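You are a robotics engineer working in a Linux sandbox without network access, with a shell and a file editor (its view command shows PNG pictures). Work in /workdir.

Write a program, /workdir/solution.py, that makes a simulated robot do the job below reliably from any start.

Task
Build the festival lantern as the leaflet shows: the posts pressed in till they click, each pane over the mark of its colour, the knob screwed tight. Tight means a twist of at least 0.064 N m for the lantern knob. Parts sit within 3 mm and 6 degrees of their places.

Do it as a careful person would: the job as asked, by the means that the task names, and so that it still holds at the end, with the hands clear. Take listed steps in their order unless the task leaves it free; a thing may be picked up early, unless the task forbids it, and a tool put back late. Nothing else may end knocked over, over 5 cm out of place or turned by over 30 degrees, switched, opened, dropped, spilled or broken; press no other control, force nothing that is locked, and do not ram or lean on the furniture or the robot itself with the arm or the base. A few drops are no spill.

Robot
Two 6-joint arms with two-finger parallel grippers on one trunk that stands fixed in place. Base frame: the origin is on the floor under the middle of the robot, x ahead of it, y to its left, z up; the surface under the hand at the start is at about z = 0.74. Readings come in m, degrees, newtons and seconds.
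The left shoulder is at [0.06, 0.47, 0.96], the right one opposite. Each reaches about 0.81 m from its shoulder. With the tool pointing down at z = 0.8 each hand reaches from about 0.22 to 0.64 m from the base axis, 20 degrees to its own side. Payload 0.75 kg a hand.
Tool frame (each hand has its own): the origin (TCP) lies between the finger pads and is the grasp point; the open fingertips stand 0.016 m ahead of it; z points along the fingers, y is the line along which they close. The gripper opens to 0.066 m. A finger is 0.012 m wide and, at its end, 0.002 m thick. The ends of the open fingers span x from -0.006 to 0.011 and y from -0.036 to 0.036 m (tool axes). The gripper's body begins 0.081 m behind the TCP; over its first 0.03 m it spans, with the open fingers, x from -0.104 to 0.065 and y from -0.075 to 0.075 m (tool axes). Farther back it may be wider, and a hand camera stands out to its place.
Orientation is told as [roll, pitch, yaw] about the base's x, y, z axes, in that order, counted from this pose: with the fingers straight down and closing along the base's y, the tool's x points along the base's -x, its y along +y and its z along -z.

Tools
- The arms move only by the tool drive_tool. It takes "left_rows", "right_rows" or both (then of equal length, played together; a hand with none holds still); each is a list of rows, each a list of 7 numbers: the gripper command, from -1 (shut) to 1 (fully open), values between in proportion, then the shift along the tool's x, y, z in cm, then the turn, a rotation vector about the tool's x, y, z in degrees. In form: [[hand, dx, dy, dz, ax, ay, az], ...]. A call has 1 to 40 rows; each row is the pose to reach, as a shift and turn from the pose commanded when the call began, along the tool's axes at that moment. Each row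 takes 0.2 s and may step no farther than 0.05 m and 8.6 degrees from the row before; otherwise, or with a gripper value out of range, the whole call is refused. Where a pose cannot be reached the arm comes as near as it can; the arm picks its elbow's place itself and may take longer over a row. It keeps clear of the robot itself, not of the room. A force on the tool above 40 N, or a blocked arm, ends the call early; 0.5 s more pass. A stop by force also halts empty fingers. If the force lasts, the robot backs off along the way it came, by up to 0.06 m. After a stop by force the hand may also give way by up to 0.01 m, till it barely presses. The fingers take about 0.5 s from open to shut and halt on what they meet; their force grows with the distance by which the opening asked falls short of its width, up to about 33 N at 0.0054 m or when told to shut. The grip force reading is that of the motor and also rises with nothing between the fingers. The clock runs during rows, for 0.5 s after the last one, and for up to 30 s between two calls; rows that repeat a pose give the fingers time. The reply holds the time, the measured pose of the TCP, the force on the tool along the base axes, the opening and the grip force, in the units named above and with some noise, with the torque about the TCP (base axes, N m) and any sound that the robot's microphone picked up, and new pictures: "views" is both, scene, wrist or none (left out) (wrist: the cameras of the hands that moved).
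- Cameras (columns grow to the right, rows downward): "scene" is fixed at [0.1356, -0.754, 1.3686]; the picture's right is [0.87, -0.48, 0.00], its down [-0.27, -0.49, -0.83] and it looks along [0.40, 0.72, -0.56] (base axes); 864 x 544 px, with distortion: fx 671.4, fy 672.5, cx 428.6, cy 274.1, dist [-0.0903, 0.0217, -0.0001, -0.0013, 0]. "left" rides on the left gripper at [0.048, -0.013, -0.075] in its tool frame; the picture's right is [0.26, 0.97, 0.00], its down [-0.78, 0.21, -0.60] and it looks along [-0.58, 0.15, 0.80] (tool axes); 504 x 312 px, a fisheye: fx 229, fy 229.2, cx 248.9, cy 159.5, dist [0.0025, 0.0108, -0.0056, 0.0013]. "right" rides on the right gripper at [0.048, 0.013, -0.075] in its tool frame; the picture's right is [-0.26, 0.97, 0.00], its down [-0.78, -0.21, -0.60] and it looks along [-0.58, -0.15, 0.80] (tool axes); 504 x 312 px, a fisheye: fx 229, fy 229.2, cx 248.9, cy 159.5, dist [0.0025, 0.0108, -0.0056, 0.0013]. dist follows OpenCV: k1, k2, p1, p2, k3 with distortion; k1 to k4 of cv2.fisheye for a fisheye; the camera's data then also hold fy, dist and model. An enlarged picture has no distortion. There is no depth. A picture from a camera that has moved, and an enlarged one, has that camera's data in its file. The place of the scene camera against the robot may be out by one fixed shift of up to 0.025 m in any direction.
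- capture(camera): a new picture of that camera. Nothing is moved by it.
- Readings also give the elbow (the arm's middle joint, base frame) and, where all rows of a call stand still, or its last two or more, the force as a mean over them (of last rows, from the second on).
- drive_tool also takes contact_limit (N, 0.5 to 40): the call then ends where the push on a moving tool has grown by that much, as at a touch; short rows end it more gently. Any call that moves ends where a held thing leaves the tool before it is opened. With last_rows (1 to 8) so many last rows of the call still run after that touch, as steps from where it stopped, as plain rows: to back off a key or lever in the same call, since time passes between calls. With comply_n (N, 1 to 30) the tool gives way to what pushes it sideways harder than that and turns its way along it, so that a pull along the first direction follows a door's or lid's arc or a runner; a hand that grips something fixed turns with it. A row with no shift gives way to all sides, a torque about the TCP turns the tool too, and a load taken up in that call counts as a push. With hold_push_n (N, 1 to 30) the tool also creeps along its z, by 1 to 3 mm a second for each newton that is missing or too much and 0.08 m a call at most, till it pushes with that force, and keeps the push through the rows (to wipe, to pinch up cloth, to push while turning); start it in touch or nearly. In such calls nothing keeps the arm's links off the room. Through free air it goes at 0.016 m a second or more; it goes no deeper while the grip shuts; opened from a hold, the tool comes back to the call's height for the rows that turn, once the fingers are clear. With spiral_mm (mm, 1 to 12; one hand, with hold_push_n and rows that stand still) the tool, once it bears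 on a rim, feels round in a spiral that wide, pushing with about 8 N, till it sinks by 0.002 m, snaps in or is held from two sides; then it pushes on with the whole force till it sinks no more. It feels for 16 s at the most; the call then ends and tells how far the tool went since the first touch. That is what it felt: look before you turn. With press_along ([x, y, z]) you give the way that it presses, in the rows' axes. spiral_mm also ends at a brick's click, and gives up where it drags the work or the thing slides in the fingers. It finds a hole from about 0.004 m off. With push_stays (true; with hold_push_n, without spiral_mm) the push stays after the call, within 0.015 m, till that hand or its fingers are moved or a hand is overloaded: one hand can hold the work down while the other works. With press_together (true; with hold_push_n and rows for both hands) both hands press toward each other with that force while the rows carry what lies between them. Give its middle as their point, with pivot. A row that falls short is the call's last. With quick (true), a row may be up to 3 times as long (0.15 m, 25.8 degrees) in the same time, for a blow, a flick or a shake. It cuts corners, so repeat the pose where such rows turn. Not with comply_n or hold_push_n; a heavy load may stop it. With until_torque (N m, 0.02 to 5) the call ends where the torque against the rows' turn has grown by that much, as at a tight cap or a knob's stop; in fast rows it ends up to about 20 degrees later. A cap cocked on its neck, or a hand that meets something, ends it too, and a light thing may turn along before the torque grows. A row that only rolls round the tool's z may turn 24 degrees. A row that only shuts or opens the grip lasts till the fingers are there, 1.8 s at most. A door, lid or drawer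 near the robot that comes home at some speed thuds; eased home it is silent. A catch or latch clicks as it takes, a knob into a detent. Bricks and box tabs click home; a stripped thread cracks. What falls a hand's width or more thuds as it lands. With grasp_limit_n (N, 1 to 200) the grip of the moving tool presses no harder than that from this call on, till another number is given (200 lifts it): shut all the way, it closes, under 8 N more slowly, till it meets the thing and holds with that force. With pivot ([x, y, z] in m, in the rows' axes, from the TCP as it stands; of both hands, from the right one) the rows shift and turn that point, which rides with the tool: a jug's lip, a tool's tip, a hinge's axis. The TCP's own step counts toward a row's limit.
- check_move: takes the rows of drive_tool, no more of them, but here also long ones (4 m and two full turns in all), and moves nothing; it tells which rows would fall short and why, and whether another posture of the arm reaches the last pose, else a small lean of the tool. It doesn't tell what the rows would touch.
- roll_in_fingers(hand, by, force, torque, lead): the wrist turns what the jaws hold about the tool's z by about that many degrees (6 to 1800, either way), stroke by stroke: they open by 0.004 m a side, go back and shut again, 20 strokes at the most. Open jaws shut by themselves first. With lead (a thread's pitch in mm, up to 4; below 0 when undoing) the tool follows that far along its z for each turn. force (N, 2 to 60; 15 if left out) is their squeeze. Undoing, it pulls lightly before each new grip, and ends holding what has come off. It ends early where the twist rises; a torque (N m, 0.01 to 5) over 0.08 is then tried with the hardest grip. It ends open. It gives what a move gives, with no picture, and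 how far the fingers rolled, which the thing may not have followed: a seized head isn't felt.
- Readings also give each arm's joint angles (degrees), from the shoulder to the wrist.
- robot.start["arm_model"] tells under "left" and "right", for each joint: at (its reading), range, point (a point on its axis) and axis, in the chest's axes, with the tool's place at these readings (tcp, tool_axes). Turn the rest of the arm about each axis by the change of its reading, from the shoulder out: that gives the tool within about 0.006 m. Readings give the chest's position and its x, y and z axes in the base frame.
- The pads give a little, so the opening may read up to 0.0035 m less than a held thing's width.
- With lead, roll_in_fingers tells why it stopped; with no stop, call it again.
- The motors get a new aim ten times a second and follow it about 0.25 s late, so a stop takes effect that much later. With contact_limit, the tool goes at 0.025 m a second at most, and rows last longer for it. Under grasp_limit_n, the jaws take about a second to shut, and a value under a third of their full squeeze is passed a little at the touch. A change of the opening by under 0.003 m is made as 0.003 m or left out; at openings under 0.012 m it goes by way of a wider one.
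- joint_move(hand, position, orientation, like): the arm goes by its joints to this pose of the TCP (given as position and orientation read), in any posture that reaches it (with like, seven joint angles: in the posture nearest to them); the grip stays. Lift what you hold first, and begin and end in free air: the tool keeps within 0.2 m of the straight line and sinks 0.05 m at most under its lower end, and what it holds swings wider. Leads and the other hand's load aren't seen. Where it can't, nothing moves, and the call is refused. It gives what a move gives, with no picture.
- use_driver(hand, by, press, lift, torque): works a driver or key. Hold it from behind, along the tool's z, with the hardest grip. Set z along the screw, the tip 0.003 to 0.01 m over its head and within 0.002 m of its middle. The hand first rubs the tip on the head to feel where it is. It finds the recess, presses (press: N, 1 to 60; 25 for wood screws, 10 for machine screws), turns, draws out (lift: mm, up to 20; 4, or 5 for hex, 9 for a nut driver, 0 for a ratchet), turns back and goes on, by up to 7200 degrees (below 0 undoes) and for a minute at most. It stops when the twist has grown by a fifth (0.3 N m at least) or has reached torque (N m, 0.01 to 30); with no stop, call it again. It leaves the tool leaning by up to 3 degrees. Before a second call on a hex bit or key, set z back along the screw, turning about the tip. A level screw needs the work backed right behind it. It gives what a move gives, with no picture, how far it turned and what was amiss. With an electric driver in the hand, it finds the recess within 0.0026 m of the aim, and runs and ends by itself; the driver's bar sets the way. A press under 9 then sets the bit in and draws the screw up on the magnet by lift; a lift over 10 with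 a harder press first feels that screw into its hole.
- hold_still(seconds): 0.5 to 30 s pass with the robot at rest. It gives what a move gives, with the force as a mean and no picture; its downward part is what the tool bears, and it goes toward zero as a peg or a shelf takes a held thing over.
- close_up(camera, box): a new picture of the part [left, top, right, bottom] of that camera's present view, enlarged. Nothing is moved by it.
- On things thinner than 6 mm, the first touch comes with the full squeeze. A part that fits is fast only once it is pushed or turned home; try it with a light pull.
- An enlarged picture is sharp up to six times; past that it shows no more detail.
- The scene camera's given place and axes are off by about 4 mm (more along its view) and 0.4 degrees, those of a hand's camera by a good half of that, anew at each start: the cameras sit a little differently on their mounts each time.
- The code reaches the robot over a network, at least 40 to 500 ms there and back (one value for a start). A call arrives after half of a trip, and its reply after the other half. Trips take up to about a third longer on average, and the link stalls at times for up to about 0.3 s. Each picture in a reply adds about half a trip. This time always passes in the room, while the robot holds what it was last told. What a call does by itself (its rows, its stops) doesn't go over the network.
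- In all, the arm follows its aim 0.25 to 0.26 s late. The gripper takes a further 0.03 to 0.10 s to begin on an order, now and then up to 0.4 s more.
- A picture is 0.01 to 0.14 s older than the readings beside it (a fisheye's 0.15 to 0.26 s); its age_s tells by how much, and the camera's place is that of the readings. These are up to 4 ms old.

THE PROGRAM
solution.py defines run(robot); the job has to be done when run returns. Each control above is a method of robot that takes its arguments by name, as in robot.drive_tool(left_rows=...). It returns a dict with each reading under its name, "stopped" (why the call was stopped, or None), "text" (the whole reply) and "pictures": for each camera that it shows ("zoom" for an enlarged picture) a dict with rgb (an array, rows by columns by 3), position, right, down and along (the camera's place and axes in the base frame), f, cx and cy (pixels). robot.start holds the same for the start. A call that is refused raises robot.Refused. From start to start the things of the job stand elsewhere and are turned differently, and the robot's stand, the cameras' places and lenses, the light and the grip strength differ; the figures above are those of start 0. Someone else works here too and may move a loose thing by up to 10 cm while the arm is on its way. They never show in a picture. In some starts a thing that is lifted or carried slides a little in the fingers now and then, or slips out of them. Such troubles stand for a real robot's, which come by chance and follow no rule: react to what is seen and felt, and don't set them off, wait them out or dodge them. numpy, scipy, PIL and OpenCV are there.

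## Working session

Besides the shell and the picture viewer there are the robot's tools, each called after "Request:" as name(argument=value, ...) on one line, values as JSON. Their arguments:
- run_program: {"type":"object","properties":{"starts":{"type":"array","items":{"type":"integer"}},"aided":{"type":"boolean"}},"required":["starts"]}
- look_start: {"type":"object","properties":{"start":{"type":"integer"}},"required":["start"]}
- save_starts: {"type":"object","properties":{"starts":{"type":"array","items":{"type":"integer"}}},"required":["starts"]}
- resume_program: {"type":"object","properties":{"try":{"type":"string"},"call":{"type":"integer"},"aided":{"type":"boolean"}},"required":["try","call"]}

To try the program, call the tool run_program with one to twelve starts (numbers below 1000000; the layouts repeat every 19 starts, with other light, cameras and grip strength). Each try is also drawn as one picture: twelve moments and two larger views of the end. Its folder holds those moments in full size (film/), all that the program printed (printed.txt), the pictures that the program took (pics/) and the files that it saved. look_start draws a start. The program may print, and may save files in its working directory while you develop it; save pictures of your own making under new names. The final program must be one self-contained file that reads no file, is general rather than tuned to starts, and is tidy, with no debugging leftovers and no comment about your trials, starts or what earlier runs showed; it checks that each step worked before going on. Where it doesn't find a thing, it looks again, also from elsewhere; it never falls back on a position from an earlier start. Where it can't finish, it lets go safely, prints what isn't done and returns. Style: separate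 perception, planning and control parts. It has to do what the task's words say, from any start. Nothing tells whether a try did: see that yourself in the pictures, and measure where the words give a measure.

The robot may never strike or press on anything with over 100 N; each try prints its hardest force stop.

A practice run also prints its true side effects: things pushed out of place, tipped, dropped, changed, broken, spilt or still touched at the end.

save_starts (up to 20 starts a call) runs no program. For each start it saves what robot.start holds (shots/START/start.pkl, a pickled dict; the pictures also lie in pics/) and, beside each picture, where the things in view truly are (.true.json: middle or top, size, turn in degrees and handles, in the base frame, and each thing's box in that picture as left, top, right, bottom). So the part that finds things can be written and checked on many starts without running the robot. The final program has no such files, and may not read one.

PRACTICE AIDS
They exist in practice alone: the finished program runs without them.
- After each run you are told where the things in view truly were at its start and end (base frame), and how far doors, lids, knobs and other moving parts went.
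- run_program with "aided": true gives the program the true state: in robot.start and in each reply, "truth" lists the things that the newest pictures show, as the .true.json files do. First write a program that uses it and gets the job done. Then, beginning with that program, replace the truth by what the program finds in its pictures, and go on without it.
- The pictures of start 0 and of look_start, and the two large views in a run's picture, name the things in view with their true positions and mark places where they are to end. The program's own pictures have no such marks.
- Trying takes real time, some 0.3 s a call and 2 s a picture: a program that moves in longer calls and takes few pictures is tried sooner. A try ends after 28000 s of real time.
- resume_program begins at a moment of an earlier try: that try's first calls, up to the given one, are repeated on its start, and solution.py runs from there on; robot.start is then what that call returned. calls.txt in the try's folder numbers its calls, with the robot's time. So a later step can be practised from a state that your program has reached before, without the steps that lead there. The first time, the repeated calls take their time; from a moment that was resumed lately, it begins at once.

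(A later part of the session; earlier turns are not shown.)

```bash
cd /workdir && cat dev/src/h_job.py
```

```text
# ======================================================================================
# The job
# ======================================================================================

HOVER = 5 * MM
KNOB_TORQUE = 0.11
PRESS_FORCES = (13, 18, 23, 27, 31)
SLIDES = np.array([-15, -12, -9, -6, -3, 3, 6]) * MM           # how a part may have slid in the fingers
# Where a seat is tried, one time after the other: away from the shoulder and to the side.
MISSES = np.array([(0, 0, 0), (-0.7, 0, 0), (1.3, 0, 0), (-2, 0, 0), (0, 1.5, 0), (0, -1.5, 0)]) * MM
NOWHERE = shift(5, 0, 0)


class Job:
    """The steps of the leaflet."""

    def __init__(self, robot):
        self.robot, self.world = robot, World()
        self.arms = {side: Arm(robot, side) for side in ("left", "right")}
        self.look = Lookout(self.arms, self.world)
        self.base, self.tray, self.rack, self.candle, self.ring, self.dome, self.knob = (
            self.world.add(kind, NOWHERE) for kind in ("base", "tray", "rack", "candle", "ring", "dome", "knob"))
        self.posts = [self.world.add("post", upright((RACK_PITCH * k, 0, 0.019), 30 * DEG), self.rack) for k in range(6)]
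        self.panes = [self.world.add("pane", upright((RACK_PITCH * k, 0.12, TRAY_FLOOR), 90 * DEG), self.rack) for k in range(6)]
        self.filled = set()
        self.steps = [("looking over the table", "survey"), ("drawing the base near", "fetch_base"), ("the candle", "set_candle"),
                      *[("a post", "set_post"), ("pressing a post in", "press_post")] * 6,
                      *[("a pane", "set_pane")] * 3, ("turning the lantern", "turn_lantern"),
                      *[("a pane", "set_pane")] * 3, ("the ring", "set_ring"), ("the dome", "set_dome"), ("the knob", "set_knob"),
                      ("screwing the knob tight", "tighten_knob"), ("clearing the hands", "clear_hands")]
        self.part, self.side, self.last_post, self.clicks = None, "right", None, 0

    # ---- getting ready

    def survey(self):
        for arm in self.arms.values():
            arm.anchor()
        right = self.look.call("right")
        self.look.find_base(right, self.base)
        self.look.calibrate(right, self.base)
        left = self.look.call("left")
        self.look.calibrate(left, self.base)
        self.look.find_rack(left, self.rack)
        self.look.read_colours(left, self.rack)
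        self.look.search(self.look.call("right"), [self.tray, self.ring, self.dome, self.candle, self.knob])
        self.world.floor = TABLE

    def fetch_base(self):
        """Slides the base to where both arms reach it, with an orange mark toward the left arm."""
        left, right = self.arms["left"].chain, self.arms["right"].chain
        place = choose_work_place(*self.look.free_table(self.base), self.base.position - UP * BASE_HEIGHT, left, right)
        for _ in range(4):
            move = (place - self.base.position) * [1, 1, 0]
            angle = wrap(bearing(left.shoulder - place) - 90 * DEG - yaw_of(self.base.pose), np.pi)
            if norm(move) < 7 * MM and abs(angle) < 10 * DEG:
                break
            self.haul(BASE_GRIPS, 56 * MM, FULL_OPENING, move, [angle])
        self.look.placing += 1
        for arm in self.arms.values():
            if self.look.count_sightings(arm) < 4:
                self.look.calibrate(self.look.call(arm.side), self.base)

    def turn_lantern(self):
        """Turns the lantern half round by a post, so that its empty bays face the left arm."""
        empty = sum(bay_pose(k)[:3, 3] for k in range(6) if ("pane", k) not in self.filled)
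        for _ in range(4):
            angle = wrap(bearing(self.arms["left"].chain.shoulder - self.base.position) - yaw_of(self.base.pose) - bearing(empty))
            if abs(angle) < 12 * DEG:
                return
            angles = [angle] + [angle - 2 * np.pi * np.sign(angle)] * int(abs(angle) > 150 * DEG)
            self.haul(POST_GRIPS, 17 * MM, 34 * MM, np.zeros(3), angles)
        raise Trouble("the lantern does not turn")

    def haul(self, grips, width, opening, move, angles):
        """Slides and turns the lantern on the table, or as much of the way as an arm can."""
        clearance = Clearance(self.world, opening, ignore=self.world.family(self.base))
        for share in (1, 0.6, 0.3):
            options = [(*choose_haul(arm.chain, clearance, grips, haul_poses(self.base.pose, move * share, angle * share)),
                        arm.side, angle) for arm in self.arms.values() for angle in angles]
            cost, grip, side, angle = min(options, key=lambda option: option[0])
            if grip is not None:
                break
        else:
            raise Trouble("no hand can move the lantern")
        arm = self.call(side)
        self.grasp(arm, self.base, grip, opening, 0.04)
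        if arm.grips(width):
            poses, path = haul_poses(self.base.pose, move * share, angle * share), [arm.q]
            for pose in poses:
                path.append(arm.chain.joints(pose @ grip, path[-1]))
                if path[-1] is None:
                    path.pop()
                    break
            arm.creep(path[1:], free=False)
            arm.drive([arm.aim + (path[-1] - arm.q) * part for part in (0.3, 0.6, 0.9, 0.9)])
            moved = arm.pose @ inv(grip)
            self.base.put(upright((*moved[:2, 3], self.base.position[2]), yaw_of(moved)))
        self.release(arm, opening, 0.04)
        self.find_lantern(arm, spread_of((3, 3, 1), (0.3, 0.3, 3)))

    # ---- handling a part

    def call(self, side):
        self.side = side
        return self.look.call(side)

    def find_lantern(self, arm, spread=spread_of((2, 2, 0.7), (0.25, 0.25, 1.5))):
        """Measures the lantern from where the hand is. Returns the picture."""
        picture = self.look.close_up(arm, self.base)
        if not self.look.measure(arm, self.base, spread, picture):
            raise Upset("the lantern is not where it was")
        return picture

    def grasp(self, arm, thing, grip, opening, rise):
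        """Comes down over a thing, looking at it on the way, and shuts the fingers."""
        arm.set_opening(opening)
        self.look.go(arm, arm.chain.joints(shift(z=rise) @ thing.pose @ grip))
        if not self.look.measure(arm, thing, loose_spread(thing.kind, (2.5, 2.5, 1.2), tilt=0.3 if thing is self.base else 1.5)):
            raise Upset(f"the {thing.kind} is not where it was")
        target = thing.pose @ grip
        arm.slide(shift(z=rise - 8 * MM) @ target)
        arm.slide(shift(z=8 * MM) @ target, 8 * MM)
        arm.settle(PAD, apply(target, PAD), 1 * MM, 4)
        arm.sink(PAD, apply(target, PAD))
        arm.move_fingers(0)

    def release(self, arm, opening, rise):
        arm.relax()
        arm.move_fingers(opening)
        arm.rise(rise)

    def take(self, arm, thing, seat):
        handling = HANDLING[thing.kind]
        grip = choose_grip(arm.chain, self.world, thing, self.base.pose @ seat)
        if grip is None:
            raise Trouble(f"the {thing.kind} is out of reach")
        self.grasp(arm, thing, grip, handling.opening, rise_over(thing.shape, grip))
        if not arm.grips(handling.width):
            self.release(arm, handling.opening, rise_over(thing.shape, grip))
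            raise Upset(f"the fingers missed the {thing.kind}")
        thing.put(thing.pose, arm)
        thing.local[1, 3] -= apply(thing.local, apply(grip, PAD))[1]
        arm.slide(shift(z=handling.lift) @ arm.pose, free=False)

    def measure_held(self, arm, thing):
        """Finds out how a part lies in the fingers."""
        if not arm.grips(HANDLING[thing.kind].width):
            raise Upset(f"the {thing.kind} has left the fingers")
        pad = inv(thing.local) @ shift(*PAD)
        picture = self.look.close_up(arm, thing, 14)
        for shifts, turns in (((1.5, 0.7, 2), (1, 2, 2)), ((4, 1, 6), (2, 6, 4))):
            if self.look.measure(arm, thing, spread_of(shifts, turns, pad), picture, SLIDES):
                return
        raise Upset(f"the {thing.kind} is not in the fingers")

    def line_up(self, arm, thing, seat):
        """Brings a held part right over its seat. Returns the seat, turned as the part is."""
        handling = HANDLING[thing.kind]
        clearance = Clearance(self.world, handling.opening, ignore=[thing])
        self.measure_held(arm, thing)
        pose = choose_seat(arm.chain, clearance, handling, self.base.pose @ seat, thing.local)[1]
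        if pose is None:
            raise Trouble(f"the seat of the {thing.kind} is out of reach")
        seat = inv(self.base.pose) @ pose

        def tool(height):
            return shift(z=handling.depth + height) @ self.base.pose @ seat @ inv(thing.local)

        self.look.go(arm, arm.chain.joints(tool(handling.watch)))
        picture = self.find_lantern(arm)
        if thing is self.knob:
            self.look.measure(arm, self.dome, spread_of((1.2, 1.2, 0.2), (0.2, 0.2, 0.05)), picture)
            seat[:2, 3] = self.dome.local[:2, 3]
        self.measure_held(arm, thing)
        arm.slide(tool(handling.watch - 4 * MM))
        arm.slide(tool(HOVER + 5 * MM * (thing.kind == "pane")), 3 * MM)
        return seat

    def enter(self, arm, thing, seat):
        """Leads a part's foot into the mouth of its seat. Tells whether it went in."""
        handling = HANDLING[thing.kind]
        tip = apply(thing.local, handling.foot)
        mouth = apply(self.base.pose @ seat, handling.foot) + UP * handling.depth
        arm.settle(tip, mouth - UP * (0.3 if thing.kind == "post" else 1) * MM)
        for depth in (5, 8) if thing.kind == "post" else (3,):
            arm.sink(tip, mouth - UP * depth * MM)
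            if thing.kind != "post" or self.height(thing, seat) < handling.depth - 2 * MM:
                return True
        return False

    def height(self, thing, seat):
        foot = HANDLING[thing.kind].foot
        return apply(thing.pose, foot)[2] - apply(self.base.pose @ seat, foot)[2]

    def lower(self, arm, thing, seat):
        """Lowers a part all the way into its seat. Tells whether it got there."""
        handling = HANDLING[thing.kind]
        tip, target = apply(thing.local, handling.foot), self.base.pose @ seat @ inv(thing.local)
        if not self.enter(arm, thing, seat):
            return False
        if thing.kind == "pane":
            arm.dip(shift(z=handling.depth - 15 * MM) @ target, tip, free=False)
            if self.height(thing, seat) > handling.depth - 7 * MM:
                return False
            arm.slide(shift(z=3 * MM) @ target, 4 * MM, free=False)
            return self.height(thing, seat) < 12 * MM
        arm.dip(shift(z=-1 * MM) @ target, tip, free=False)
        if thing.kind == "post" and self.height(thing, seat) > 8 * MM:
            return False
        arm.press(tip, [10 if thing.kind == "post" else 3])
        return self.height(thing, seat) < 3 * MM

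    def check_seated(self, arm, thing, seat):
        picture = self.find_lantern(arm)
        seen = self.look.measure(arm, thing, loose_spread(thing.kind, (1, 1, 2), 1.5, 1), picture)
        miss = gap(self.base.pose @ seat, thing.pose)
        thing.put(self.base.pose @ seat, self.base)
        if not (seen and norm(miss[:2]) < 3 * MM and abs(miss[2]) < 4 * MM and norm(miss[3:5]) < 4 * DEG):
            raise Trouble(f"the {thing.kind} does not sit right")

    def mount(self, side, thing, seat):
        """Takes a part and puts it in its seat, which is given in the base's frame."""
        arm, handling, self.part = self.call(side), HANDLING[thing.kind], thing
        if thing.holder is not arm:
            self.take(arm, thing, seat)
        for miss in MISSES:
            seat = self.line_up(arm, thing, seat)
            aside = turn(UP * (bearing(self.base.position - arm.chain.shoulder) - yaw_of(self.base.pose))) @ miss
            if self.lower(arm, thing, shift(*aside) @ seat):
                break
            arm.rise(handling.depth + handling.watch - self.height(thing, seat), free=False)
        else:
            raise Trouble(f"the {thing.kind} does not go in")
        rise = rise_over(thing.shape, inv(thing.local)) + 0.01
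        thing.put(self.base.pose @ seat, self.base)
        self.release(arm, handling.opening, rise)
        self.check_seated(arm, thing, seat)
        self.part = None

    # ---- the parts

    def emptiest(self, kind, place, farthest):
        """The index of the empty socket or bay that is farthest from the left arm, or nearest."""
        shoulder = self.arms["left"].chain.shoulder
        empty = [k for k in range(6) if (kind, k) not in self.filled]
        return (max if farthest else min)(empty, key=lambda k: norm((self.base.pose @ place(k))[:3, 3] - shoulder))

    def set_candle(self):
        self.mount("right", self.candle, shift(z=-RECESS))

    def set_post(self):
        k = self.emptiest("post", socket_pose, True)
        self.last_post, self.clicks = self.part or next(post for post in self.posts if post.holder is not self.base), self.count_clicks()
        self.mount("left", self.last_post, socket_pose(k))
        self.filled.add(("post", k))

    def count_clicks(self):
        return sum(arm.clicks for arm in self.arms.values())

    def press_post(self):
        """Presses the last post till it clicks, with the fingertips round its pin and on its shoulder."""
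        post, opening = self.last_post, 13 * MM
        seat, clearance = post.local, Clearance(self.world, opening, ignore=[post])
        for _ in range(3):
            if self.count_clicks() > self.clicks:
                return
            options = [(*choose_touch(arm.chain, clearance, post, PIN_GRIPS), arm.side) for arm in self.arms.values()]
            _, grip, side = min(options, key=lambda option: option[0] + (option[2] != self.side))
            if grip is None:
                raise Trouble("the post is out of reach")
            arm = self.call(side)
            self.grasp(arm, post, grip, opening, rise_over(POST, grip))
            if arm.grips(8 * MM):
                arm.press(FINGERTIP, PRESS_FORCES)
            self.release(arm, 30 * MM, rise_over(POST, grip) + 0.01)
            self.check_seated(arm, post, seat)
        if self.count_clicks() == self.clicks:
            raise Trouble("the post does not click")

    def set_pane(self):
        k = self.emptiest("pane", bay_pose, False)
        self.mount("left", self.part or next(pane for pane in self.panes
                                             if pane.holder is not self.base and pane.colour == MARK_COLOURS[k]), bay_pose(k))
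        self.filled.add(("pane", k))

    def set_ring(self):
        self.mount("right", self.ring, shift(z=POST_BODY))

    def set_dome(self):
        self.mount("right", self.dome, shift(z=POST_BODY + RING_HEIGHT - SPIGOT))

    def set_knob(self):
        self.mount("right", self.knob, self.dome.local @ shift(z=THREAD_TOP))

    def knob_gap(self, arm):
        """Measures how far the knob still stands over the dome's neck."""
        self.find_lantern(arm)
        picture = arm.close_up(apply(self.knob.pose, KNOB.corners), 25)
        if not self.look.measure(arm, self.knob, spread_of((1, 1, 1.5), (0.3, 0.3, 0.05)), picture):
            raise Upset("the knob is not on the dome")
        return self.knob.local[2, 3] - self.dome.local[2, 3] - NECK_TOP

    def tighten_knob(self):
        """Screws the knob on stroke by stroke. Bearing down keeps the dome from turning with it."""
        arm, handling = self.call("right"), HANDLING["knob"]
        postures = (arm.chain.joints(self.knob.pose @ grip) for grip in handling.grips)
        q = min((q for q in postures if q is not None), key=lambda q: q[ROLL], default=None)
        if q is None:
            raise Trouble("the knob is out of reach")
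        grip = inv(self.knob.pose) @ arm.chain.pose(q)
        self.grasp(arm, self.knob, grip, handling.opening, rise_over(KNOB, grip))
        stops, force, least = 0, 9.0, np.inf
        for _ in range(16):
            if not arm.grips(handling.width):
                raise Upset("the fingers missed the knob")
            stops = stops + 1 if arm.screw(force, KNOB_TORQUE, (4 if stops else 15) * DEG) else 0
            arm.move_fingers(handling.opening)
            arm.roll(-ROLL_END, 22 * DEG)
            space = self.knob_gap(arm)
            if stops > 1 and space < 2.8 * MM:
                return self.release(arm, handling.opening, rise_over(KNOB, grip))
            if not stops and space > least - 0.2 * MM:
                force = min(force + 1.5, 14)
            least = min(least, space)
            middle = (self.knob.pose @ grip)[:3, 3]
            arm.settle(np.zeros(3), middle, 1.2 * MM, 3)
            if abs(arm.pose[2, 3] - middle[2]) > 1.5 * MM:
                arm.sink(np.zeros(3), middle)
            arm.move_fingers(0)
        raise Trouble("the knob does not come tight")

    def clear_hands(self):
        for arm in self.arms.values():
            self.look.park(arm)

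    # ---- setbacks

    def take_stock(self):
        """Lifts the hand that was at work, and finds the lantern and the part again."""
        arm, part = self.arms[self.side], self.part
        last = None if part is None else part.position
        if part is not None and part.holder is not self.base and not (part.holder is arm and arm.grips(HANDLING[part.kind].width)):
            part.put(NOWHERE)
        if not self.world.on(arm) and arm.opening > 1 * MM and arm.grip < 0:
            arm.move_fingers(min(arm.opening + 0.02, FULL_OPENING))
        self.look.withdraw(arm, 0.03)
        self.look.view(arm, self.base.position, 0.3, 0, 10)
        if not self.look.measure(arm, self.base, spread_of((3, 3, 1), (0.3, 0.3, 3))):
            self.look.search(arm, [self.base], [self.base.position])
        if part is not None and part.holder is None:
            if part.kind not in PATTERNS:
                for place in (last, (last + self.base.position) / 2, self.base.position, self.rack.position + (0.1, 0.05, 0)):
                    for roll in (0, 50):
                        if self.look.view(arm, np.r_[place[:2], TABLE], 0.33, roll):
                            arm.capture()
                raise Trouble(f"the {part.kind} is lost")
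            self.look.search(arm, [part], [last])

    def work(self):
        setbacks = 0
        while self.steps:
            try:
                if setbacks:
                    self.take_stock()
                getattr(self, self.steps[0][1])()
            except Upset as upset:
                setbacks += 1
                if setbacks > 4:
                    raise
            else:
                self.steps.pop(0)
                setbacks = 0


def run(robot):
    Job(robot).work()
```

Request:
run_program(starts=[114,101,104,115,116,117], aided=true)

```text
start 114: the program ran to its end; ended at 1361 s after 669 calls; force stops 0; side effects: none; picture: runs/021_start114/film.png
truly, at the start (base frame, m): lantern base middle [0.466, 0.046, 0.751], turned -140.0 degrees; electric candle middle [0.555, -0.152, 0.773], turned -90.0 degrees; pink lantern pane middle [0.514, 0.369, 0.796], turned -92.0 degrees; orange lantern pane middle [0.376, 0.373, 0.796], turned -92.0 degrees; teal lantern pane middle [0.56, 0.367, 0.796], turned -92.0 degrees; pink lantern pane middle [0.606, 0.366, 0.796], turned -92.0 degrees; orange lantern pane middle [0.468, 0.37, 0.796], turned -92.0 degrees; teal lantern pane middle [0.422, 0.371, 0.796], turned -92.0 degrees; lantern crown ring middle [0.412, -0.24, 0.757], turned -90.0 degrees; lantern dome middle [0.556, -0.291, 0.776], turned 67.0 degrees; lantern post middle [0.373, 0.253, 0.81], turned -92.0 degrees; lantern post middle [0.419, 0.251, 0.81], turned -92.0 degrees; lantern post middle [0.465, 0.25, 0.81], turned -92.0 degrees; lantern post middle [0.511, 0.249, 0.81], turned -92.0 degrees; lantern post middle [0.557, 0.247, 0.81], turned -92.0 degrees; lantern post middle [0.603, 0.246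, 0.81], turned -92.0 degrees
truly, at the end (base frame, m): lantern base middle [0.329, -0.021, 0.751], turned 34.0 degrees; pink lantern pane middle [0.306, -0.07, 0.814], turned 153.0 degrees; orange lantern pane middle [0.36, -0.066, 0.814], turned 34.0 degrees; teal lantern pane middle [0.276, -0.025, 0.814], turned -86.0 degrees; orange lantern pane middle [0.3, 0.024, 0.814], turned -147.0 degrees; teal lantern pane middle [0.383, -0.018, 0.814], turned 93.0 degrees; lantern crown ring middle [0.329, -0.022, 0.873], turned -86.0 degrees; lantern dome middle [0.328, -0.023, 0.904], turned -44.0 degrees; lantern post middle [0.326, 0.04, 0.813], turned 33.0 degrees; lantern post middle [0.274, 0.006, 0.813], turned 35.0 degrees; lantern post middle [0.381, 0.013, 0.813], turned 36.0 degrees; lantern post middle [0.278, -0.056, 0.813], turned 36.0 degrees; lantern post middle [0.385, -0.049, 0.813], turned 36.0 degrees; lantern post middle [0.333, -0.083, 0.813], turned 33.0 degrees; lantern knob middle [0.328, -0.023, 0.938], turned -121.0 degrees; blue post tray middle [0.49, 0.324, 0.753], turned -92.0 degrees
left to do 0 ['425:the lantern is not where it was']
real 2616 s pics 150 cpu 140

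start 101: the program ran to its end; ended at 976 s after 466 calls; force stops 0; side effects: none; picture: runs/021_start101/film.png
truly, at the start (base frame, m): lantern base middle [0.387, -0.153, 0.751], turned 13.0 degrees; electric candle middle [0.604, -0.514, 0.769], turned -167.0 degrees; pink lantern pane middle [0.4, 0.188, 0.796], turned -85.0 degrees; orange lantern pane middle [0.263, 0.175, 0.796], turned -85.0 degrees; teal lantern pane middle [0.446, 0.193, 0.796], turned -85.0 degrees; pink lantern pane middle [0.492, 0.197, 0.796], turned -85.0 degrees; orange lantern pane middle [0.354, 0.184, 0.796], turned -85.0 degrees; teal lantern pane middle [0.309, 0.18, 0.796], turned -85.0 degrees; lantern crown ring middle [0.312, -0.44, 0.757], turned -90.0 degrees; lantern dome middle [0.448, -0.44, 0.776], turned -90.0 degrees; lantern post middle [0.274, 0.056, 0.81], turned -85.0 degrees; lantern post middle [0.32, 0.06, 0.81], turned -85.0 degrees; lantern post middle [0.366, 0.064, 0.81], turned -85.0 degrees; lantern post middle [0.411, 0.069, 0.81], turned -85.0 degrees; lantern post middle [0.457, 0.073, 0.81], turned -85.0 degrees; lantern post middle [0.503, 0.077, 0.81], turned -85.0 degrees
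truly, at the end (base frame, m): lantern base middle [0.255, -0.042, 0.751], turned -165.0 degrees; electric candle middle [0.255, -0.042, 0.783], turned 27.0 degrees; pink lantern pane middle [0.217, -0.08, 0.814], turned 134.0 degrees; orange lantern pane middle [0.269, -0.094, 0.814], turned 14.0 degrees; teal lantern pane middle [0.442, 0.205, 0.796], turned -91.0 degrees; pink lantern pane middle [0.488, 0.205, 0.796], turned -91.0 degrees; orange lantern pane middle [0.35, 0.206, 0.796], turned -91.0 degrees; teal lantern pane middle [0.307, -0.057, 0.814], turned 75.0 degrees; lantern crown ring middle [0.312, -0.44, 0.757], turned -90.0 degrees; lantern dome middle [0.448, -0.44, 0.776], turned -90.0 degrees; lantern post middle [0.271, 0.018, 0.813], turned 76.0 degrees; lantern post middle [0.212, 0.001, 0.813], turned 76.0 degrees; lantern post middle [0.315, -0.026, 0.813], turned 15.0 degrees; lantern post middle [0.196, -0.058, 0.813], turned 18.0 degrees; lantern post middle [0.299, -0.086, 0.813], turned 16.0 degrees; lantern post middle [0.239, -0.102, 0.813], turned 75.0 degrees
  File "solution.py", line 2003, in take_stock
    raise Trouble(f"the {part.kind} is lost")
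<run_path>.Trouble: the pane is lost

left to do 8 ['424:the lantern is not where it was', '446:the pane is not where it was', '466:the pane is lost']
real 1689 s pics 110 cpu 118

start 104: the program ran to its end; ended at 1150 s after 665 calls; force stops 0; side effects: none; picture: runs/021_start104/film.png
truly, at the start (base frame, m): lantern base middle [0.282, -0.071, 0.751], turned 20.0 degrees; electric candle middle [0.483, -0.266, 0.769], turned 124.0 degrees; pink lantern pane middle [0.361, 0.22, 0.796], turned -92.0 degrees; orange lantern pane middle [0.223, 0.225, 0.796], turned -92.0 degrees; teal lantern pane middle [0.407, 0.218, 0.796], turned -92.0 degrees; pink lantern pane middle [0.453, 0.216, 0.796], turned -92.0 degrees; orange lantern pane middle [0.315, 0.222, 0.796], turned -92.0 degrees; teal lantern pane middle [0.269, 0.224, 0.796], turned -92.0 degrees; lantern crown ring middle [0.262, -0.39, 0.757], turned -90.0 degrees; lantern dome middle [0.398, -0.39, 0.776], turned -90.0 degrees; lantern post middle [0.218, 0.105, 0.81], turned -92.0 degrees; lantern post middle [0.264, 0.104, 0.81], turned -92.0 degrees; lantern post middle [0.31, 0.102, 0.81], turned -92.0 degrees; lantern post middle [0.356, 0.1, 0.81], turned -92.0 degrees; lantern post middle [0.402, 0.098, 0.81], turned -92.0 degrees; lantern post middle [0.448, 0.096, 0.81], turned -92.0 degrees
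truly, at the end (base frame, m): lantern base middle [0.264, -0.031, 0.751], turned -160.0 degrees; electric candle middle [0.264, -0.031, 0.783], turned -15.0 degrees; pink lantern pane middle [0.229, -0.072, 0.814], turned 141.0 degrees; orange lantern pane middle [0.281, -0.082, 0.814], turned -160.0 degrees; teal lantern pane middle [0.211, -0.022, 0.814], turned -100.0 degrees; pink lantern pane middle [0.298, 0.01, 0.814], turned -40.0 degrees; orange lantern pane middle [0.245, 0.02, 0.814], turned 19.0 degrees; teal lantern pane middle [0.317, -0.041, 0.814], turned 80.0 degrees; lantern crown ring middle [0.263, -0.032, 0.873], turned -40.0 degrees; lantern dome middle [0.263, -0.033, 0.904], turned -35.0 degrees; lantern post middle [0.217, 0.009, 0.813], turned 20.0 degrees; lantern post middle [0.275, 0.03, 0.813], turned 20.0 degrees; lantern post middle [0.205, -0.052, 0.813], turned 14.0 degrees; lantern post middle [0.322, -0.01, 0.813], turned 19.0 degrees; lantern post middle [0.252, -0.092, 0.813], turned 16.0 degrees; lantern post middle [0.311, -0.071, 0.813], turned 79.0 degrees
left to do 0 ['391:the lantern is not where it was']
real 2317 s pics 148 cpu 154

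start 115: the program ran to its end; ended at 1124 s after 673 calls; force stops 0; side effects: none; picture: runs/021_start115/film.png
truly, at the start (base frame, m): lantern base middle [0.367, 0.059, 0.751], turned 34.0 degrees; electric candle middle [0.48, -0.152, 0.773], turned 18.0 degrees; pink lantern pane middle [0.398, 0.374, 0.796], turned -84.0 degrees; orange lantern pane middle [0.261, 0.36, 0.796], turned -84.0 degrees; teal lantern pane middle [0.444, 0.378, 0.796], turned -84.0 degrees; pink lantern pane middle [0.49, 0.383, 0.796], turned -84.0 degrees; orange lantern pane middle [0.352, 0.369, 0.796], turned -84.0 degrees; teal lantern pane middle [0.307, 0.364, 0.796], turned -84.0 degrees; lantern crown ring middle [0.312, -0.24, 0.757], turned -90.0 degrees; lantern dome middle [0.457, -0.282, 0.777], turned 27.0 degrees; lantern post middle [0.273, 0.241, 0.81], turned -84.0 degrees; lantern post middle [0.318, 0.245, 0.81], turned -84.0 degrees; lantern post middle [0.364, 0.25, 0.81], turned -84.0 degrees; lantern post middle [0.41, 0.254, 0.81], turned -84.0 degrees; lantern post middle [0.456, 0.259, 0.81], turned -84.0 degrees; lantern post middle [0.501, 0.263, 0.81], turned -84.0 degrees
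truly, at the end (base frame, m): lantern base middle [0.328, -0.018, 0.751], turned -157.0 degrees; pink lantern pane middle [0.296, -0.061, 0.814], turned 143.0 degrees; orange lantern pane middle [0.349, -0.068, 0.814], turned 23.0 degrees; teal lantern pane middle [0.275, -0.011, 0.814], turned -97.0 degrees; pink lantern pane middle [0.361, 0.025, 0.814], turned -37.0 degrees; orange lantern pane middle [0.307, 0.031, 0.814], turned 22.0 degrees; teal lantern pane middle [0.382, -0.026, 0.814], turned 83.0 degrees; lantern crown ring middle [0.329, -0.018, 0.873], turned -38.0 degrees; lantern dome middle [0.328, -0.019, 0.904], turned 42.0 degrees; lantern post middle [0.279, 0.019, 0.813], turned 21.0 degrees; lantern post middle [0.336, 0.043, 0.813], turned 22.0 degrees; lantern post middle [0.271, -0.042, 0.813], turned 24.0 degrees; lantern post middle [0.386, 0.006, 0.813], turned 23.0 degrees; lantern post middle [0.321, -0.08, 0.813], turned 21.0 degrees; lantern post middle [0.378, -0.056, 0.813], turned 80.0 degrees; lantern knob middle [0.328, -0.019, 0.938], turned -49.0 degrees
left to do 0 []
real 2244 s pics 145 cpu 138

start 116: the program ran to its end; ended at 821 s after 484 calls; force stops 0; side effects: none; picture: runs/021_start116/film.png
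truly, at the start (base frame, m): lantern base middle [0.372, -0.033, 0.751], turned -175.0 degrees; electric candle middle [0.586, -0.356, 0.769], turned -114.0 degrees; pink lantern pane middle [0.401, 0.279, 0.796], turned -85.0 degrees; orange lantern pane middle [0.263, 0.266, 0.796], turned -85.0 degrees; teal lantern pane middle [0.446, 0.284, 0.796], turned -85.0 degrees; pink lantern pane middle [0.492, 0.288, 0.796], turned -85.0 degrees; orange lantern pane middle [0.355, 0.275, 0.796], turned -85.0 degrees; teal lantern pane middle [0.309, 0.271, 0.796], turned -85.0 degrees; lantern crown ring middle [0.312, -0.34, 0.757], turned -90.0 degrees; lantern dome middle [0.448, -0.34, 0.776], turned -90.0 degrees; lantern post middle [0.274, 0.147, 0.81], turned -85.0 degrees; lantern post middle [0.32, 0.151, 0.81], turned -85.0 degrees; lantern post middle [0.366, 0.156, 0.81], turned -85.0 degrees; lantern post middle [0.412, 0.16, 0.81], turned -85.0 degrees; lantern post middle [0.458, 0.164, 0.81], turned -85.0 degrees; lantern post middle [0.503, 0.168, 0.81], turned -85.0 degrees
truly, at the end (base frame, m): lantern base middle [0.322, -0.024, 0.751], turned 21.0 degrees; pink lantern pane middle [0.288, -0.065, 0.814], turned 142.0 degrees; orange lantern pane middle [0.342, -0.074, 0.814], turned -158.0 degrees; teal lantern pane middle [0.448, 0.284, 0.796], turned -85.0 degrees; pink lantern pane middle [0.494, 0.288, 0.796], turned -85.0 degrees; orange lantern pane middle [0.309, -0.021, 0.802], turned 35.0 degrees; teal lantern pane middle [0.375, -0.031, 0.814], turned 81.0 degrees; lantern crown ring middle [0.312, -0.34, 0.757], turned -90.0 degrees; lantern dome middle [0.448, -0.34, 0.776], turned -90.0 degrees; lantern post middle [0.274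, 0.015, 0.813], turned 21.0 degrees; lantern post middle [0.332, 0.037, 0.813], turned 21.0 degrees; lantern post middle [0.265, -0.046, 0.813], turned 23.0 degrees; lantern post middle [0.38, -0.001, 0.813], turned 21.0 degrees; lantern post middle [0.313, -0.085, 0.813], turned 16.0 degrees; lantern post middle [0.371, -0.063, 0.813], turned 81.0 degrees; lantern knob middle [0.443, -0.443, 0.758], turned -56.0 degrees
ion.py", line 1787, in take
    raise Upset(f"the fingers missed the {thing.kind}")
<run_path>.Upset: the fingers missed the pane

left to do 8 ['70:the candle is not where it was', '398:the lantern is not where it was', '414:the lantern is not where it was', '445:the lantern is not where it was', '458:the fingers missed the pane', '464:the pane is not where it was', '470:the pane is not where it was', '484:the fingers missed the pane']
real 1509 s pics 120 cpu 130

start 117: the program ran to its end; ended at 1327 s after 681 calls; force stops 0; side effects: none; picture: runs/021_start117/film.png
truly, at the start (base frame, m): lantern base middle [0.363, 0.005, 0.751], turned 29.0 degrees; electric candle middle [0.669, -0.266, 0.769], turned 64.0 degrees; pink lantern pane middle [0.459, 0.331, 0.796], turned -94.0 degrees; orange lantern pane middle [0.321, 0.34, 0.796], turned -94.0 degrees; teal lantern pane middle [0.504, 0.328, 0.796], turned -94.0 degrees; pink lantern pane middle [0.55, 0.325, 0.796], turned -94.0 degrees; orange lantern pane middle [0.413, 0.334, 0.796], turned -94.0 degrees; teal lantern pane middle [0.367, 0.337, 0.796], turned -94.0 degrees; lantern crown ring middle [0.362, -0.29, 0.757], turned -90.0 degrees; lantern dome middle [0.498, -0.29, 0.776], turned -90.0 degrees; lantern post middle [0.313, 0.22,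 0.81], turned -94.0 degrees; lantern post middle [0.359, 0.217, 0.81], turned -94.0 degrees; lantern post middle [0.405, 0.214, 0.81], turned -94.0 degrees; lantern post middle [0.451, 0.211, 0.81], turned -94.0 degrees; lantern post middle [0.497, 0.208, 0.81], turned -94.0 degrees; lantern post middle [0.543, 0.206, 0.81], turned -94.0 degrees
truly, at the end (base frame, m): lantern base middle [0.335, -0.028, 0.751], turned -161.0 degrees; pink lantern pane middle [0.299, -0.069, 0.814], turned 139.0 degrees; orange lantern pane middle [0.352, -0.08, 0.814], turned -162.0 degrees; teal lantern pane middle [0.282, -0.018, 0.814], turned -101.0 degrees; pink lantern pane middle [0.37, 0.012, 0.814], turned -41.0 degrees; orange lantern pane middle [0.318, 0.022, 0.814], turned 19.0 degrees; teal lantern pane middle [0.388, -0.04, 0.814], turned 78.0 degrees; lantern crown ring middle [0.335, -0.029, 0.873], turned -41.0 degrees; lantern dome middle [0.334, -0.031, 0.904], turned -95.0 degrees; lantern post middle [0.347, 0.032, 0.813], turned 19.0 degrees; lantern post middle [0.288, 0.012, 0.813], turned 19.0 degrees; lantern post middle [0.394, -0.009, 0.813], turned 19.0 degrees; lantern post middle [0.276, -0.048, 0.813], turned 19.0 degrees; lantern post middle [0.381, -0.069, 0.813], turned 18.0 degrees; lantern post middle [0.323, -0.089, 0.813], turned 18.0 degrees; lantern knob middle [0.334, -0.031, 0.938], turned 151.0 degrees
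left to do 0 ['434:the lantern is not where it was']
real 2591 s pics 151 cpu 157
```

```bash
cd /workdir && cat dev/src/a_geometry.py dev/src/b_shapes.py
```

```text
"""Builds the festival lantern: candle, six posts, six panes, crown ring, dome and knob.

The file has five parts: geometry, the shapes of the things, perception, planning and
control; the job itself follows at the end. Units are metres, radians and newtons.
"""
import functools
import itertools

import cv2
import numpy as np
from scipy.optimize import least_squares
from scipy.spatial import ConvexHull
from scipy.spatial.transform import Rotation

MM = 1e-3
DEG = np.pi / 180
UP = np.array([0.0, 0.0, 1.0])
FINGERS_DOWN = np.diag([-1.0, 1.0, -1.0])
inv = np.linalg.inv
norm = np.linalg.norm


class Trouble(Exception):
    """A step cannot be done."""


class Upset(Trouble):
    """Things are not as they were thought to be; a new look may mend that."""


# ======================================================================================
# Geometry
# ======================================================================================

def frame(rotation=np.eye(3), position=(0, 0, 0)):
    pose = np.eye(4)
    pose[:3, :3], pose[:3, 3] = rotation, position
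    return pose


def turn(vector):
    return cv2.Rodrigues(np.asarray(vector, float))[0]


def shift(x=0.0, y=0.0, z=0.0):
    return frame(position=(x, y, z))


def upright(position, yaw=0.0):
    return frame(turn(UP * yaw), position)


def twist(step):
    """The pose that a shift and a rotation vector stand for."""
    return frame(turn(step[3:6]), step[:3])


def untwist(pose):
    return np.r_[pose[:3, 3], Rotation.from_matrix(pose[:3, :3]).as_rotvec()]


def gap(pose, target):
    """Shift and turn, along the base axes, that take a pose to a target."""
    return np.r_[target[:3, 3] - pose[:3, 3],
                 Rotation.from_matrix(target[:3, :3] @ pose[:3, :3].T).as_rotvec()]


def apply(pose, points):
    return np.asarray(points, float) @ pose[:3, :3].T + pose[:3, 3]


def unit(vectors):
    return vectors / np.maximum(norm(vectors, axis=-1, keepdims=True), 1e-12)


def heading(angle):
    return np.array([np.cos(angle), np.sin(angle), 0.0])


def bearing(vector):
    return np.arctan2(vector[1], vector[0])


def yaw_of(pose):
    return bearing(pose[:3, 0])


def tilt_of(pose):
    return np.arccos(np.clip(pose[2, 2], -1, 1))


def wrap(angle, period=2 * np.pi):
    return (angle + period / 2) % period - period / 2


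def polygon(radius, z, corners, start=0.0):
    angles = start + np.arange(corners) * 2 * np.pi / corners
    return np.c_[radius * np.cos(angles), radius * np.sin(angles), np.full(corners, z)]


def lathe(profile, corners=36, start=0.0):
    """The corners of a body of revolution with the given (radius, height) profile."""
    return np.vstack([polygon(r, z, corners, start) for r, z in profile])


def box(xs, ys, zs):
    return np.array(list(itertools.product(xs, ys, zs)), float)


def along_path(corners, step, closed=True, trim=0.0):
    """Points and tangents spread evenly along a polyline, keeping off its corners by trim."""
    corners = np.asarray(corners, float)
    ends = np.roll(corners, -1, axis=0)
    if not closed:
        corners, ends = corners[:-1], ends[:-1]
    tangents = unit(ends - corners)
    lengths = np.maximum(norm(ends - corners, axis=1) - 2 * trim, 0)
    edges = np.r_[0, np.cumsum(lengths)]
    count = max(int(edges[-1] / step), 1)
    way = (np.arange(count) + 0.5) * edges[-1] / count
    i = np.clip(np.searchsorted(edges, way) - 1, 0, len(corners) - 1)
    return corners[i] + tangents[i] * (way - edges[i] + trim)[:, None], tangents[i]


def thin_out(points, cell):
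    return points[np.unique(np.floor(points / cell), axis=0, return_index=True)[1]]


class Solid:
    """A convex body, given by its corners."""

    def __init__(self, corners):
        hull = ConvexHull(corners)
        self.corners = np.asarray(corners)[hull.vertices]
        self.planes = np.unique(hull.equations.round(6), axis=0)
        self.triangles = np.asarray(corners)[hull.simplices]
        self.middle = self.corners.mean(0)

    def surface(self, step):
        points = [self.corners]
        for a, b, c in self.triangles:
            count = int(max(norm(a - b), norm(b - c), norm(c - a)) / step) + 1
            i, j = np.triu_indices(count + 1)
            points.append(a + np.outer(i / count, b - a) + np.outer(1 - j / count, c - a))
        return np.vstack(points)

    def distance(self, points):
        """How far the points lie outside; a lower bound, and negative inside."""
        return (points @ self.planes[:, :3].T + self.planes[:, 3]).max(-1)

    def hides(self, eye, points, margin):
        """Whether the body, grown by the margin, lies between the eye and the points."""
        at_eye = self.planes[:, :3] @ eye + self.planes[:, 3] - margin
        slope = (points - eye) @ self.planes[:, :3].T
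        slope = np.where(np.abs(slope) < 1e-12, 1e-12, slope)
        crossing = -at_eye / slope
        enter = np.where(slope < 0, crossing, 0).max(1)
        leave = np.where(slope > 0, crossing, 1).min(1)
        return np.maximum(enter, 0) < np.minimum(leave, 1)

    def silhouette(self, eye, step):
        """Points and tangents of the outline that the body shows to the eye."""
        axis = unit(self.middle - eye)
        across = unit(np.cross(axis, [0.31, 0.57, 0.11]))
        rays = self.corners - eye
        flat = rays @ np.c_[across, np.cross(axis, across)] / (rays @ axis)[:, None]
        rim = cv2.convexHull((flat * 1000).astype(np.float32), returnPoints=False).ravel()
        return along_path(self.corners[rim], step)


# ======================================================================================
# The shapes of the things
# ======================================================================================

TABLE = 0.74
WORK_AREA = np.array([(0.12, -0.72), (0.8, 0.6)])
TABLE_SAMPLES = box(np.arange(0.25, 0.7, 0.015), np.arange(-0.65, 0.45, 0.015), [TABLE])
TRAY_FLOOR = 4 * MM
BASE_HEIGHT = 22 * MM
SOCKET_CIRCLE = 62 * MM
PEG, POST_BODY, POST_TOP = 13 * MM, 106 * MM, 116 * MM
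RING_HEIGHT = 11 * MM
RECESS, SPIGOT, NECK_TOP, THREAD_TOP = 7 * MM, 6 * MM, 53 * MM, 60 * MM
RACK_PITCH = 46 * MM
PANE_COLOURS = ("pink", "orange", "teal")
MARK_COLOURS = PANE_COLOURS * 2

# The colours of the things under even light.
PAINT = {
    "pink": (205, 75, 145), "orange": (235, 130, 55), "teal": (45, 140, 150), "red": (190, 40, 50),
    "wood": (150, 95, 70), "table": (195, 160, 125),
}
# How paints of little colour differ from the table (see tints_of), and how much that varies.
PLAIN_PAINT = {
    "table": ((0, 0, -0.05), (0.07, 0.07, 0.3)), "wood": ((0.16, -0.02, -0.37), (0.06, 0.08, 0.25)),
    "wax": ((-0.15, 0.16, 0.2), (0.07, 0.08, 0.35)), "brass": ((-0.03, -0.45, -0.3), (0.12, 0.2, 0.5)),
    "blue": ((-0.35, 0.5, -0.6), (0.12, 0.15, 0.35)), "dark": ((0.2, 0.05, -1.5), (0.22, 0.2, 0.5)),
}


def contrast(left, right):
    """The way in which the colour changes across an edge, from its right to its left."""
    return unit(np.log(np.array(PAINT[left], float) / PAINT[right]))


class Shape:
    """Convex solids, and the edges by which a camera can place them.

    outlined are those solids whose silhouettes show; lines are (points, tangents) or
    (points, tangents, contrast) of edges that are fixed on the thing.
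    """

    def __init__(self, solids=(), outlined=(), lines=(), step=2 * MM):
        self.outlined = [Solid(corners) for corners in outlined]
        self.solids = [Solid(corners) for corners in solids] + self.outlined
        self.lines, self.step = list(lines), step
        self.hull = Solid(np.vstack([solid.corners for solid in self.solids]))
        self.corners = self.hull.corners

    def cloud(self):
        """Points all over the surface."""
        return thin_out(np.vstack([solid.surface(5 * MM) for solid in self.solids]), 6 * MM)

    def edges(self, eye):
        """Points, tangents and contrasts of the edges that the thing does not hide itself."""
        parts = self.lines + [solid.silhouette(eye, self.step) for solid in self.outlined]
        points, tangents = (np.vstack([part[i] for part in parts]) for i in (0, 1))
        tints = np.vstack([np.tile(part[2] if len(part) > 2 else np.zeros(3), (len(part[0]), 1)) for part in parts])
        shown = ~self.hides(eye, points, -0.15 * MM)
        return points[shown], tangents[shown], tints[shown]

    def hides(self, eye, points, margin):
        hidden = np.zeros(len(points), bool)
        near = np.flatnonzero(self.hull.hides(eye, points, max(margin, 0)))
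        if len(near):
            for solid in self.solids:
                hidden[near] |= solid.hides(eye, points[near], margin)
        return hidden


class Group:
    """Several shapes, each with its pose, that a camera places as one."""

    def __init__(self, members):
        self.members = members
        self.corners = np.vstack([apply(pose, shape.corners) for shape, pose in members])

    def edges(self, eye):
        parts = []
        for shape, pose in self.members:
            points, tangents, tints = shape.edges(apply(inv(pose), eye))
            points = apply(pose, points)
            shown = np.ones(len(points), bool)
            for other, place in self.members:
                if place is not pose:
                    shown &= ~other.hides(apply(inv(place), eye), apply(inv(place), points), -0.15 * MM)
            parts.append((points[shown], tangents[shown] @ pose[:3, :3].T, tints[shown]))
        return tuple(np.vstack(part) for part in zip(*parts))


def round_edge(radius, z, middle=(0, 0, 0), step=3 * MM):
    return along_path(polygon(radius, z, 48) + middle, step)


def socket_pose(k):
    """In the base's frame, the place of post k."""
    return upright(SOCKET_CIRCLE * heading(60 * DEG * k))


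def bay_pose(k):
    """In the base's frame, the place of the pane over mark k, between posts k and k + 1."""
    angle = (30 + 60 * k) * DEG
    return upright(SOCKET_CIRCLE * np.cos(30 * DEG) * heading(angle), angle + np.pi / 2)


def mark_corners(k):
    corners = np.array([(48, -17, 0), (72, -17, 0), (72, 17, 0), (48, 17, 0)]) * MM
    return apply(upright((0, 0, 0), (30 + 60 * k) * DEG), corners)


def make_base():
    """The frame lies in the middle of the top, with x toward socket 0."""
    lines = [(*along_path(mark_corners(k), 3 * MM, trim=1.5 * MM), contrast(colour, "wood"))
             for k, colour in enumerate(MARK_COLOURS)]
    lines.append(along_path(polygon(88 * MM, 0, 6), 4 * MM, trim=2 * MM))
    return Shape([lathe([(88 * MM, -BASE_HEIGHT), (88 * MM, 0)], 6)], lines=lines)


def make_post():
    """The frame lies where the peg begins, with x toward a groove."""
    section = [(5.3, 0.7), (8.62, 2.58), (9.6, 0)]
    top = [(5.8, 0), (9.3, 1.3), (9.6, 0)]
    rib = np.array([(u, side * v, z) for z, corners in ((3.5, section), (103.4, section), (106, top))
                    for u, v in corners for side in (1, -1)]) * MM
    ribs = [apply(upright((0, 0, 0), (30 + 60 * k) * DEG), rib) for k in range(6)]
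    core = lathe([(5.8 * MM, 0), (5.8 * MM, POST_BODY)], 6, 30 * DEG)
    peg = lathe([(4 * MM, -PEG), (5.2 * MM, 2 * MM - PEG), (5.2 * MM, 0)], 6, 30 * DEG)
    pin = lathe([(4.05 * MM, POST_BODY), (4.05 * MM, POST_BODY + 6 * MM), (1.8 * MM, POST_TOP)], 16)
    return Shape([core, peg], ribs + [pin], [round_edge(1.8 * MM, POST_TOP, step=0.5 * MM)], 1.5 * MM)


def make_pane():
    """The frame lies in the middle of the foot, with y across the faces."""
    outline = [(22.5, 0), (25.5, 3), (25.5, 101), (22.5, 104)]
    return Shape(outlined=[np.array([(s * x, y, z) for x, z in outline for s in (1, -1) for y in (-1.5, 1.5)]) * MM])


def make_ring():
    """The frame lies in the middle of the underside, with x toward a hole."""
    piece = np.array([(80, 0), (60, 34.64), (36.1, 20.85), (41.7, 0)]) * MM
    pieces = [apply(upright((0, 0, 0), 60 * DEG * k), [(x, side * y, z) for x, y in piece for z in (0, RING_HEIGHT)])
              for k in range(6) for side in (1, -1)]
    lines = [along_path(polygon(80 * MM, RING_HEIGHT, 6), 3 * MM, trim=2 * MM), round_edge(41.7 * MM, RING_HEIGHT)]
    lines += [round_edge(6.3 * MM, RING_HEIGHT, socket_pose(k)[:3, 3]) for k in range(6)]
    return Shape(pieces, lines=lines)


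def make_dome():
    """The frame lies in the middle of the underside."""
    shell = [(46, 6)] + [(46 * np.cos(a), 9.5 + 31 * np.sin(a)) for a in np.linspace(0, 80 * DEG, 9)]
    neck, stud = [(11.4, 38), (11.4, 52), (10.5, 53)], [(2.9, 53), (2.9, 63.5), (2, 65)]
    return Shape([lathe(np.array([(40, 0), (40, 6)]) * MM)], [lathe(np.array(p) * MM) for p in (shell, neck, stud)])


def make_rack():
    """The tray with its two racks. The frame lies on the table under the first post, x along the row."""
    batten = np.array([(-13, -14), (243, -14), (247, -10), (247, 10), (243, 14), (-13, 14), (-17, 10), (-17, -10)])
    rails = [[(-15, y, 24), (245, y, 24)] for y in (97, 143)]
    lines = [along_path(np.c_[batten, np.full(8, 19)] * MM, 5 * MM)]
    lines += [along_path(np.array(rail) * MM, 5 * MM, closed=False) for rail in rails]
    solids = [np.array([(x, y, z) for x, y in batten for z in (4, 19)]), box((-17, 247), (97, 143), (4, 24)),
              box((-23, 253), (-42, 192), (0, 10))]
    return Shape([corners * MM for corners in solids], lines=lines)


def make_tray():
    """The rim of the tray that holds the ring. The frame lies on the table under its middle."""
    bars = [box((s * 133, s * 139), (-119, 119), (0, 11)) for s in (1, -1)]
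    bars += [box((-139, 139), (s * 113, s * 119), (0, 11)) for s in (1, -1)]
    rim = np.array([(139, 119, 11), (-139, 119, 11), (-139, -119, 11), (139, -119, 11)]) * MM
    return Shape([corners * MM for corners in bars], lines=[along_path(rim, 6 * MM, trim=20 * MM)])


BASE, POST, PANE, RING, DOME = make_base(), make_post(), make_pane(), make_ring(), make_dome()
RACK, TRAY = make_rack(), make_tray()
CANDLE = Shape(outlined=[lathe(np.array(profile) * MM) for profile in
                         ([(19, 0), (19, 38.5), (17.8, 40)], [(2.2, 40), (4, 45), (0.8, 58)])])

KNOB = Shape(outlined=[lathe(np.array(profile) * MM) for profile in
                       ([(12, 0), (12, 14.5), (11, 16), (4.6, 20.5)], [(4.6, 20.5), (3.3, 25.5), (0.3, 28)])], step=1.5 * MM)

# One finger in the tool's frame, with its tip on the plane y = 0, and the rest of the hand.
FINGER_PARTS = [
    np.vstack([box((-2, 8), (0, 3), [17]), box((-28, 20), (4.5, 26), [-35])]) * MM,
    np.vstack([box((-28, 20), (4.5, 26), [-35]), box((-34, 27), (6, 28), [-47, -75])]) * MM,
]
FINGERS = [Shape([part * [1, side, 1] for part in FINGER_PARTS]) for side in (1, -1)]
HAND = Shape([box((-50, 28), (-75, 75), (-72, -200)) * MM, box((-104, 0), (-45, 45), (-90, -140)) * MM,
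              box((25, 65), (-30, 30), (-68, -95)) * MM])
PAD = np.array([2.5, 0, 11]) * MM        # where the fingertips press
FINGERTIP = np.array([3, 0, 16.5]) * MM
FULL_OPENING = 0.066
ROBOT_PLATE = Shape([box((0.05, 0.175), (-0.6, 0.6), (0.82, 0.855))])
SHAPES = {"robot": ROBOT_PLATE, "tray": TRAY, "rack": RACK, "base": BASE, "candle": CANDLE, "post": POST, "pane": PANE,
          "ring": RING, "dome": DOME, "knob": KNOB}
ROUND_KINDS = ("candle", "dome", "knob")



class Pattern:
    """The paints by which a thing is first made out in a wide picture.

    A patch holds a paint, a height over the table, points about the thing's middle and a weight,
    which is negative where the paint should not be. period is the turn after which it looks the same.
    """

    def __init__(self, patches, period=0.0, step=6 * DEG):
        self.patches = [(paint, height * MM, points, weight) for paint, height, points, weight in patches]
        self.yaws = np.arange(0, max(period, step) - step / 2, step)


def patch(xs, ys):
    """Points all over a rectangle that is given in millimetres."""
    return box(np.arange(xs[0], xs[1] + 0.1, 1.5), np.arange(ys[0], ys[1] + 0.1, 1.5), [0]) * MM


def band(inner, outer, corners=48):
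    """Points between two regular polygons with these radii in millimetres."""
    return np.vstack([along_path(polygon(r * MM, 0, corners), 1.5 * MM)[0] for r in np.arange(inner + 0.5, outer, 1.5)])


def border(xs, ys, inner, outer):
    """Points along a rectangle, from inner to outer millimetres outside it."""
    points = patch(np.add(xs, (-outer, outer)), np.add(ys, (-outer, outer)))
    outside = np.abs(points[:, :2] / MM - [np.mean(xs), np.mean(ys)]) - [np.ptp(xs) / 2, np.ptp(ys) / 2]
    return points[outside.max(1) > inner]


def marks(*bays):
    return np.vstack([apply(upright((0, 0, 0), (30 + 60 * k) * DEG), patch((48, 72), (-17, 17))) for k in bays])


PATTERNS = {
    "base": Pattern([("pink", 22, marks(0, 3), 0.5), ("pink", 22, marks(1, 2, 4, 5), -0.5), ("pink", 22, band(0, 40), -0.5),
                     ("teal", 22, marks(2, 5), 0.5), ("teal", 22, marks(0, 1, 3, 4), -0.5), ("teal", 22, band(0, 40), -0.5)], np.pi),
    "ring": Pattern([("wood", 23, band(52, 78, 6), 1), ("wood", 23, band(0, 34), -0.6), ("wood", 23, band(84, 96, 6), -0.6)], 60 * DEG, 4 * DEG),
    "tray": Pattern([("blue", 8, border((-139, 139), (-119, 119), -14, -2), 1),
                     ("blue", 8, border((-139, 139), (-119, 119), 2, 14), -1)], np.pi, 3 * DEG),
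    "dome": Pattern([("red", 12, band(0, 42), 0.6), ("red", 30, band(0, 30), 0.4), ("red", 12, band(54, 66), -1)]),
    "candle": Pattern([("wax", 4, band(0, 17), 0.4), ("wax", 22, band(0, 17), 0.3), ("wax", 41, band(9, 17), 0.3),
                       ("wax", 4, band(23, 30), -0.5), ("wax", 41, band(23, 30), -0.5)]),
    "knob": Pattern([("brass", 6, band(0, 10), 0.3), ("brass", 15, band(0, 10), 0.3), ("brass", 8, band(18, 26), -0.5),
                     (("table", "blue"), 8, band(18, 30), 0.4)]),
    "rack": Pattern([("blue", 8, border((-23, 253), (-42, 192), -12, -2), 1),
                     ("blue", 8, border((-23, 253), (-42, 192), 2, 12), -1)], 2 * np.pi, 3 * DEG),
}
# What a part shows where it stands on another thing: its paint, points, their heights and its weight.
PART_PATCHES = {"post": ("dark", band(0, 6), (30, 95), 1), "pane": (PANE_COLOURS, patch((-22, 22), (0, 0)), (45, 95), 1),
                "ring": ("wood", band(52, 78, 6), (11,), 5), "dome": ("red", band(0, 36), (15,), 7)}


def pattern_with(kind, floor, parts):
    """The pattern of a thing whose frame lies so high over the table, with these parts standing on it."""
    own, spots = PATTERNS[kind], {}
    parts = [part for part in parts if part.kind in PART_PATCHES]
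    total = sum(PART_PATCHES[part.kind][3] for part in parts)
    share = min(0.05 * total, 0.6)
    for part in parts:
        paint, points, heights, weight = PART_PATCHES[part.kind]
        for height in heights:
            key = part.colour or paint, round((floor + part.local[2, 3]) / MM + height, -1)
            spots.setdefault(key, []).append((apply(part.local, points), share * weight / total / len(heights)))
    patches = [(paint, height / MM, points, weight * (1 - share)) for paint, height, points, weight in own.patches]
    patches += [(*key, np.vstack([points for points, _ in spot]), sum(weight for _, weight in spot)) for key, spot in spots.items()]
    return Pattern(patches, 2 * np.pi, 4 * DEG) if parts else own
```

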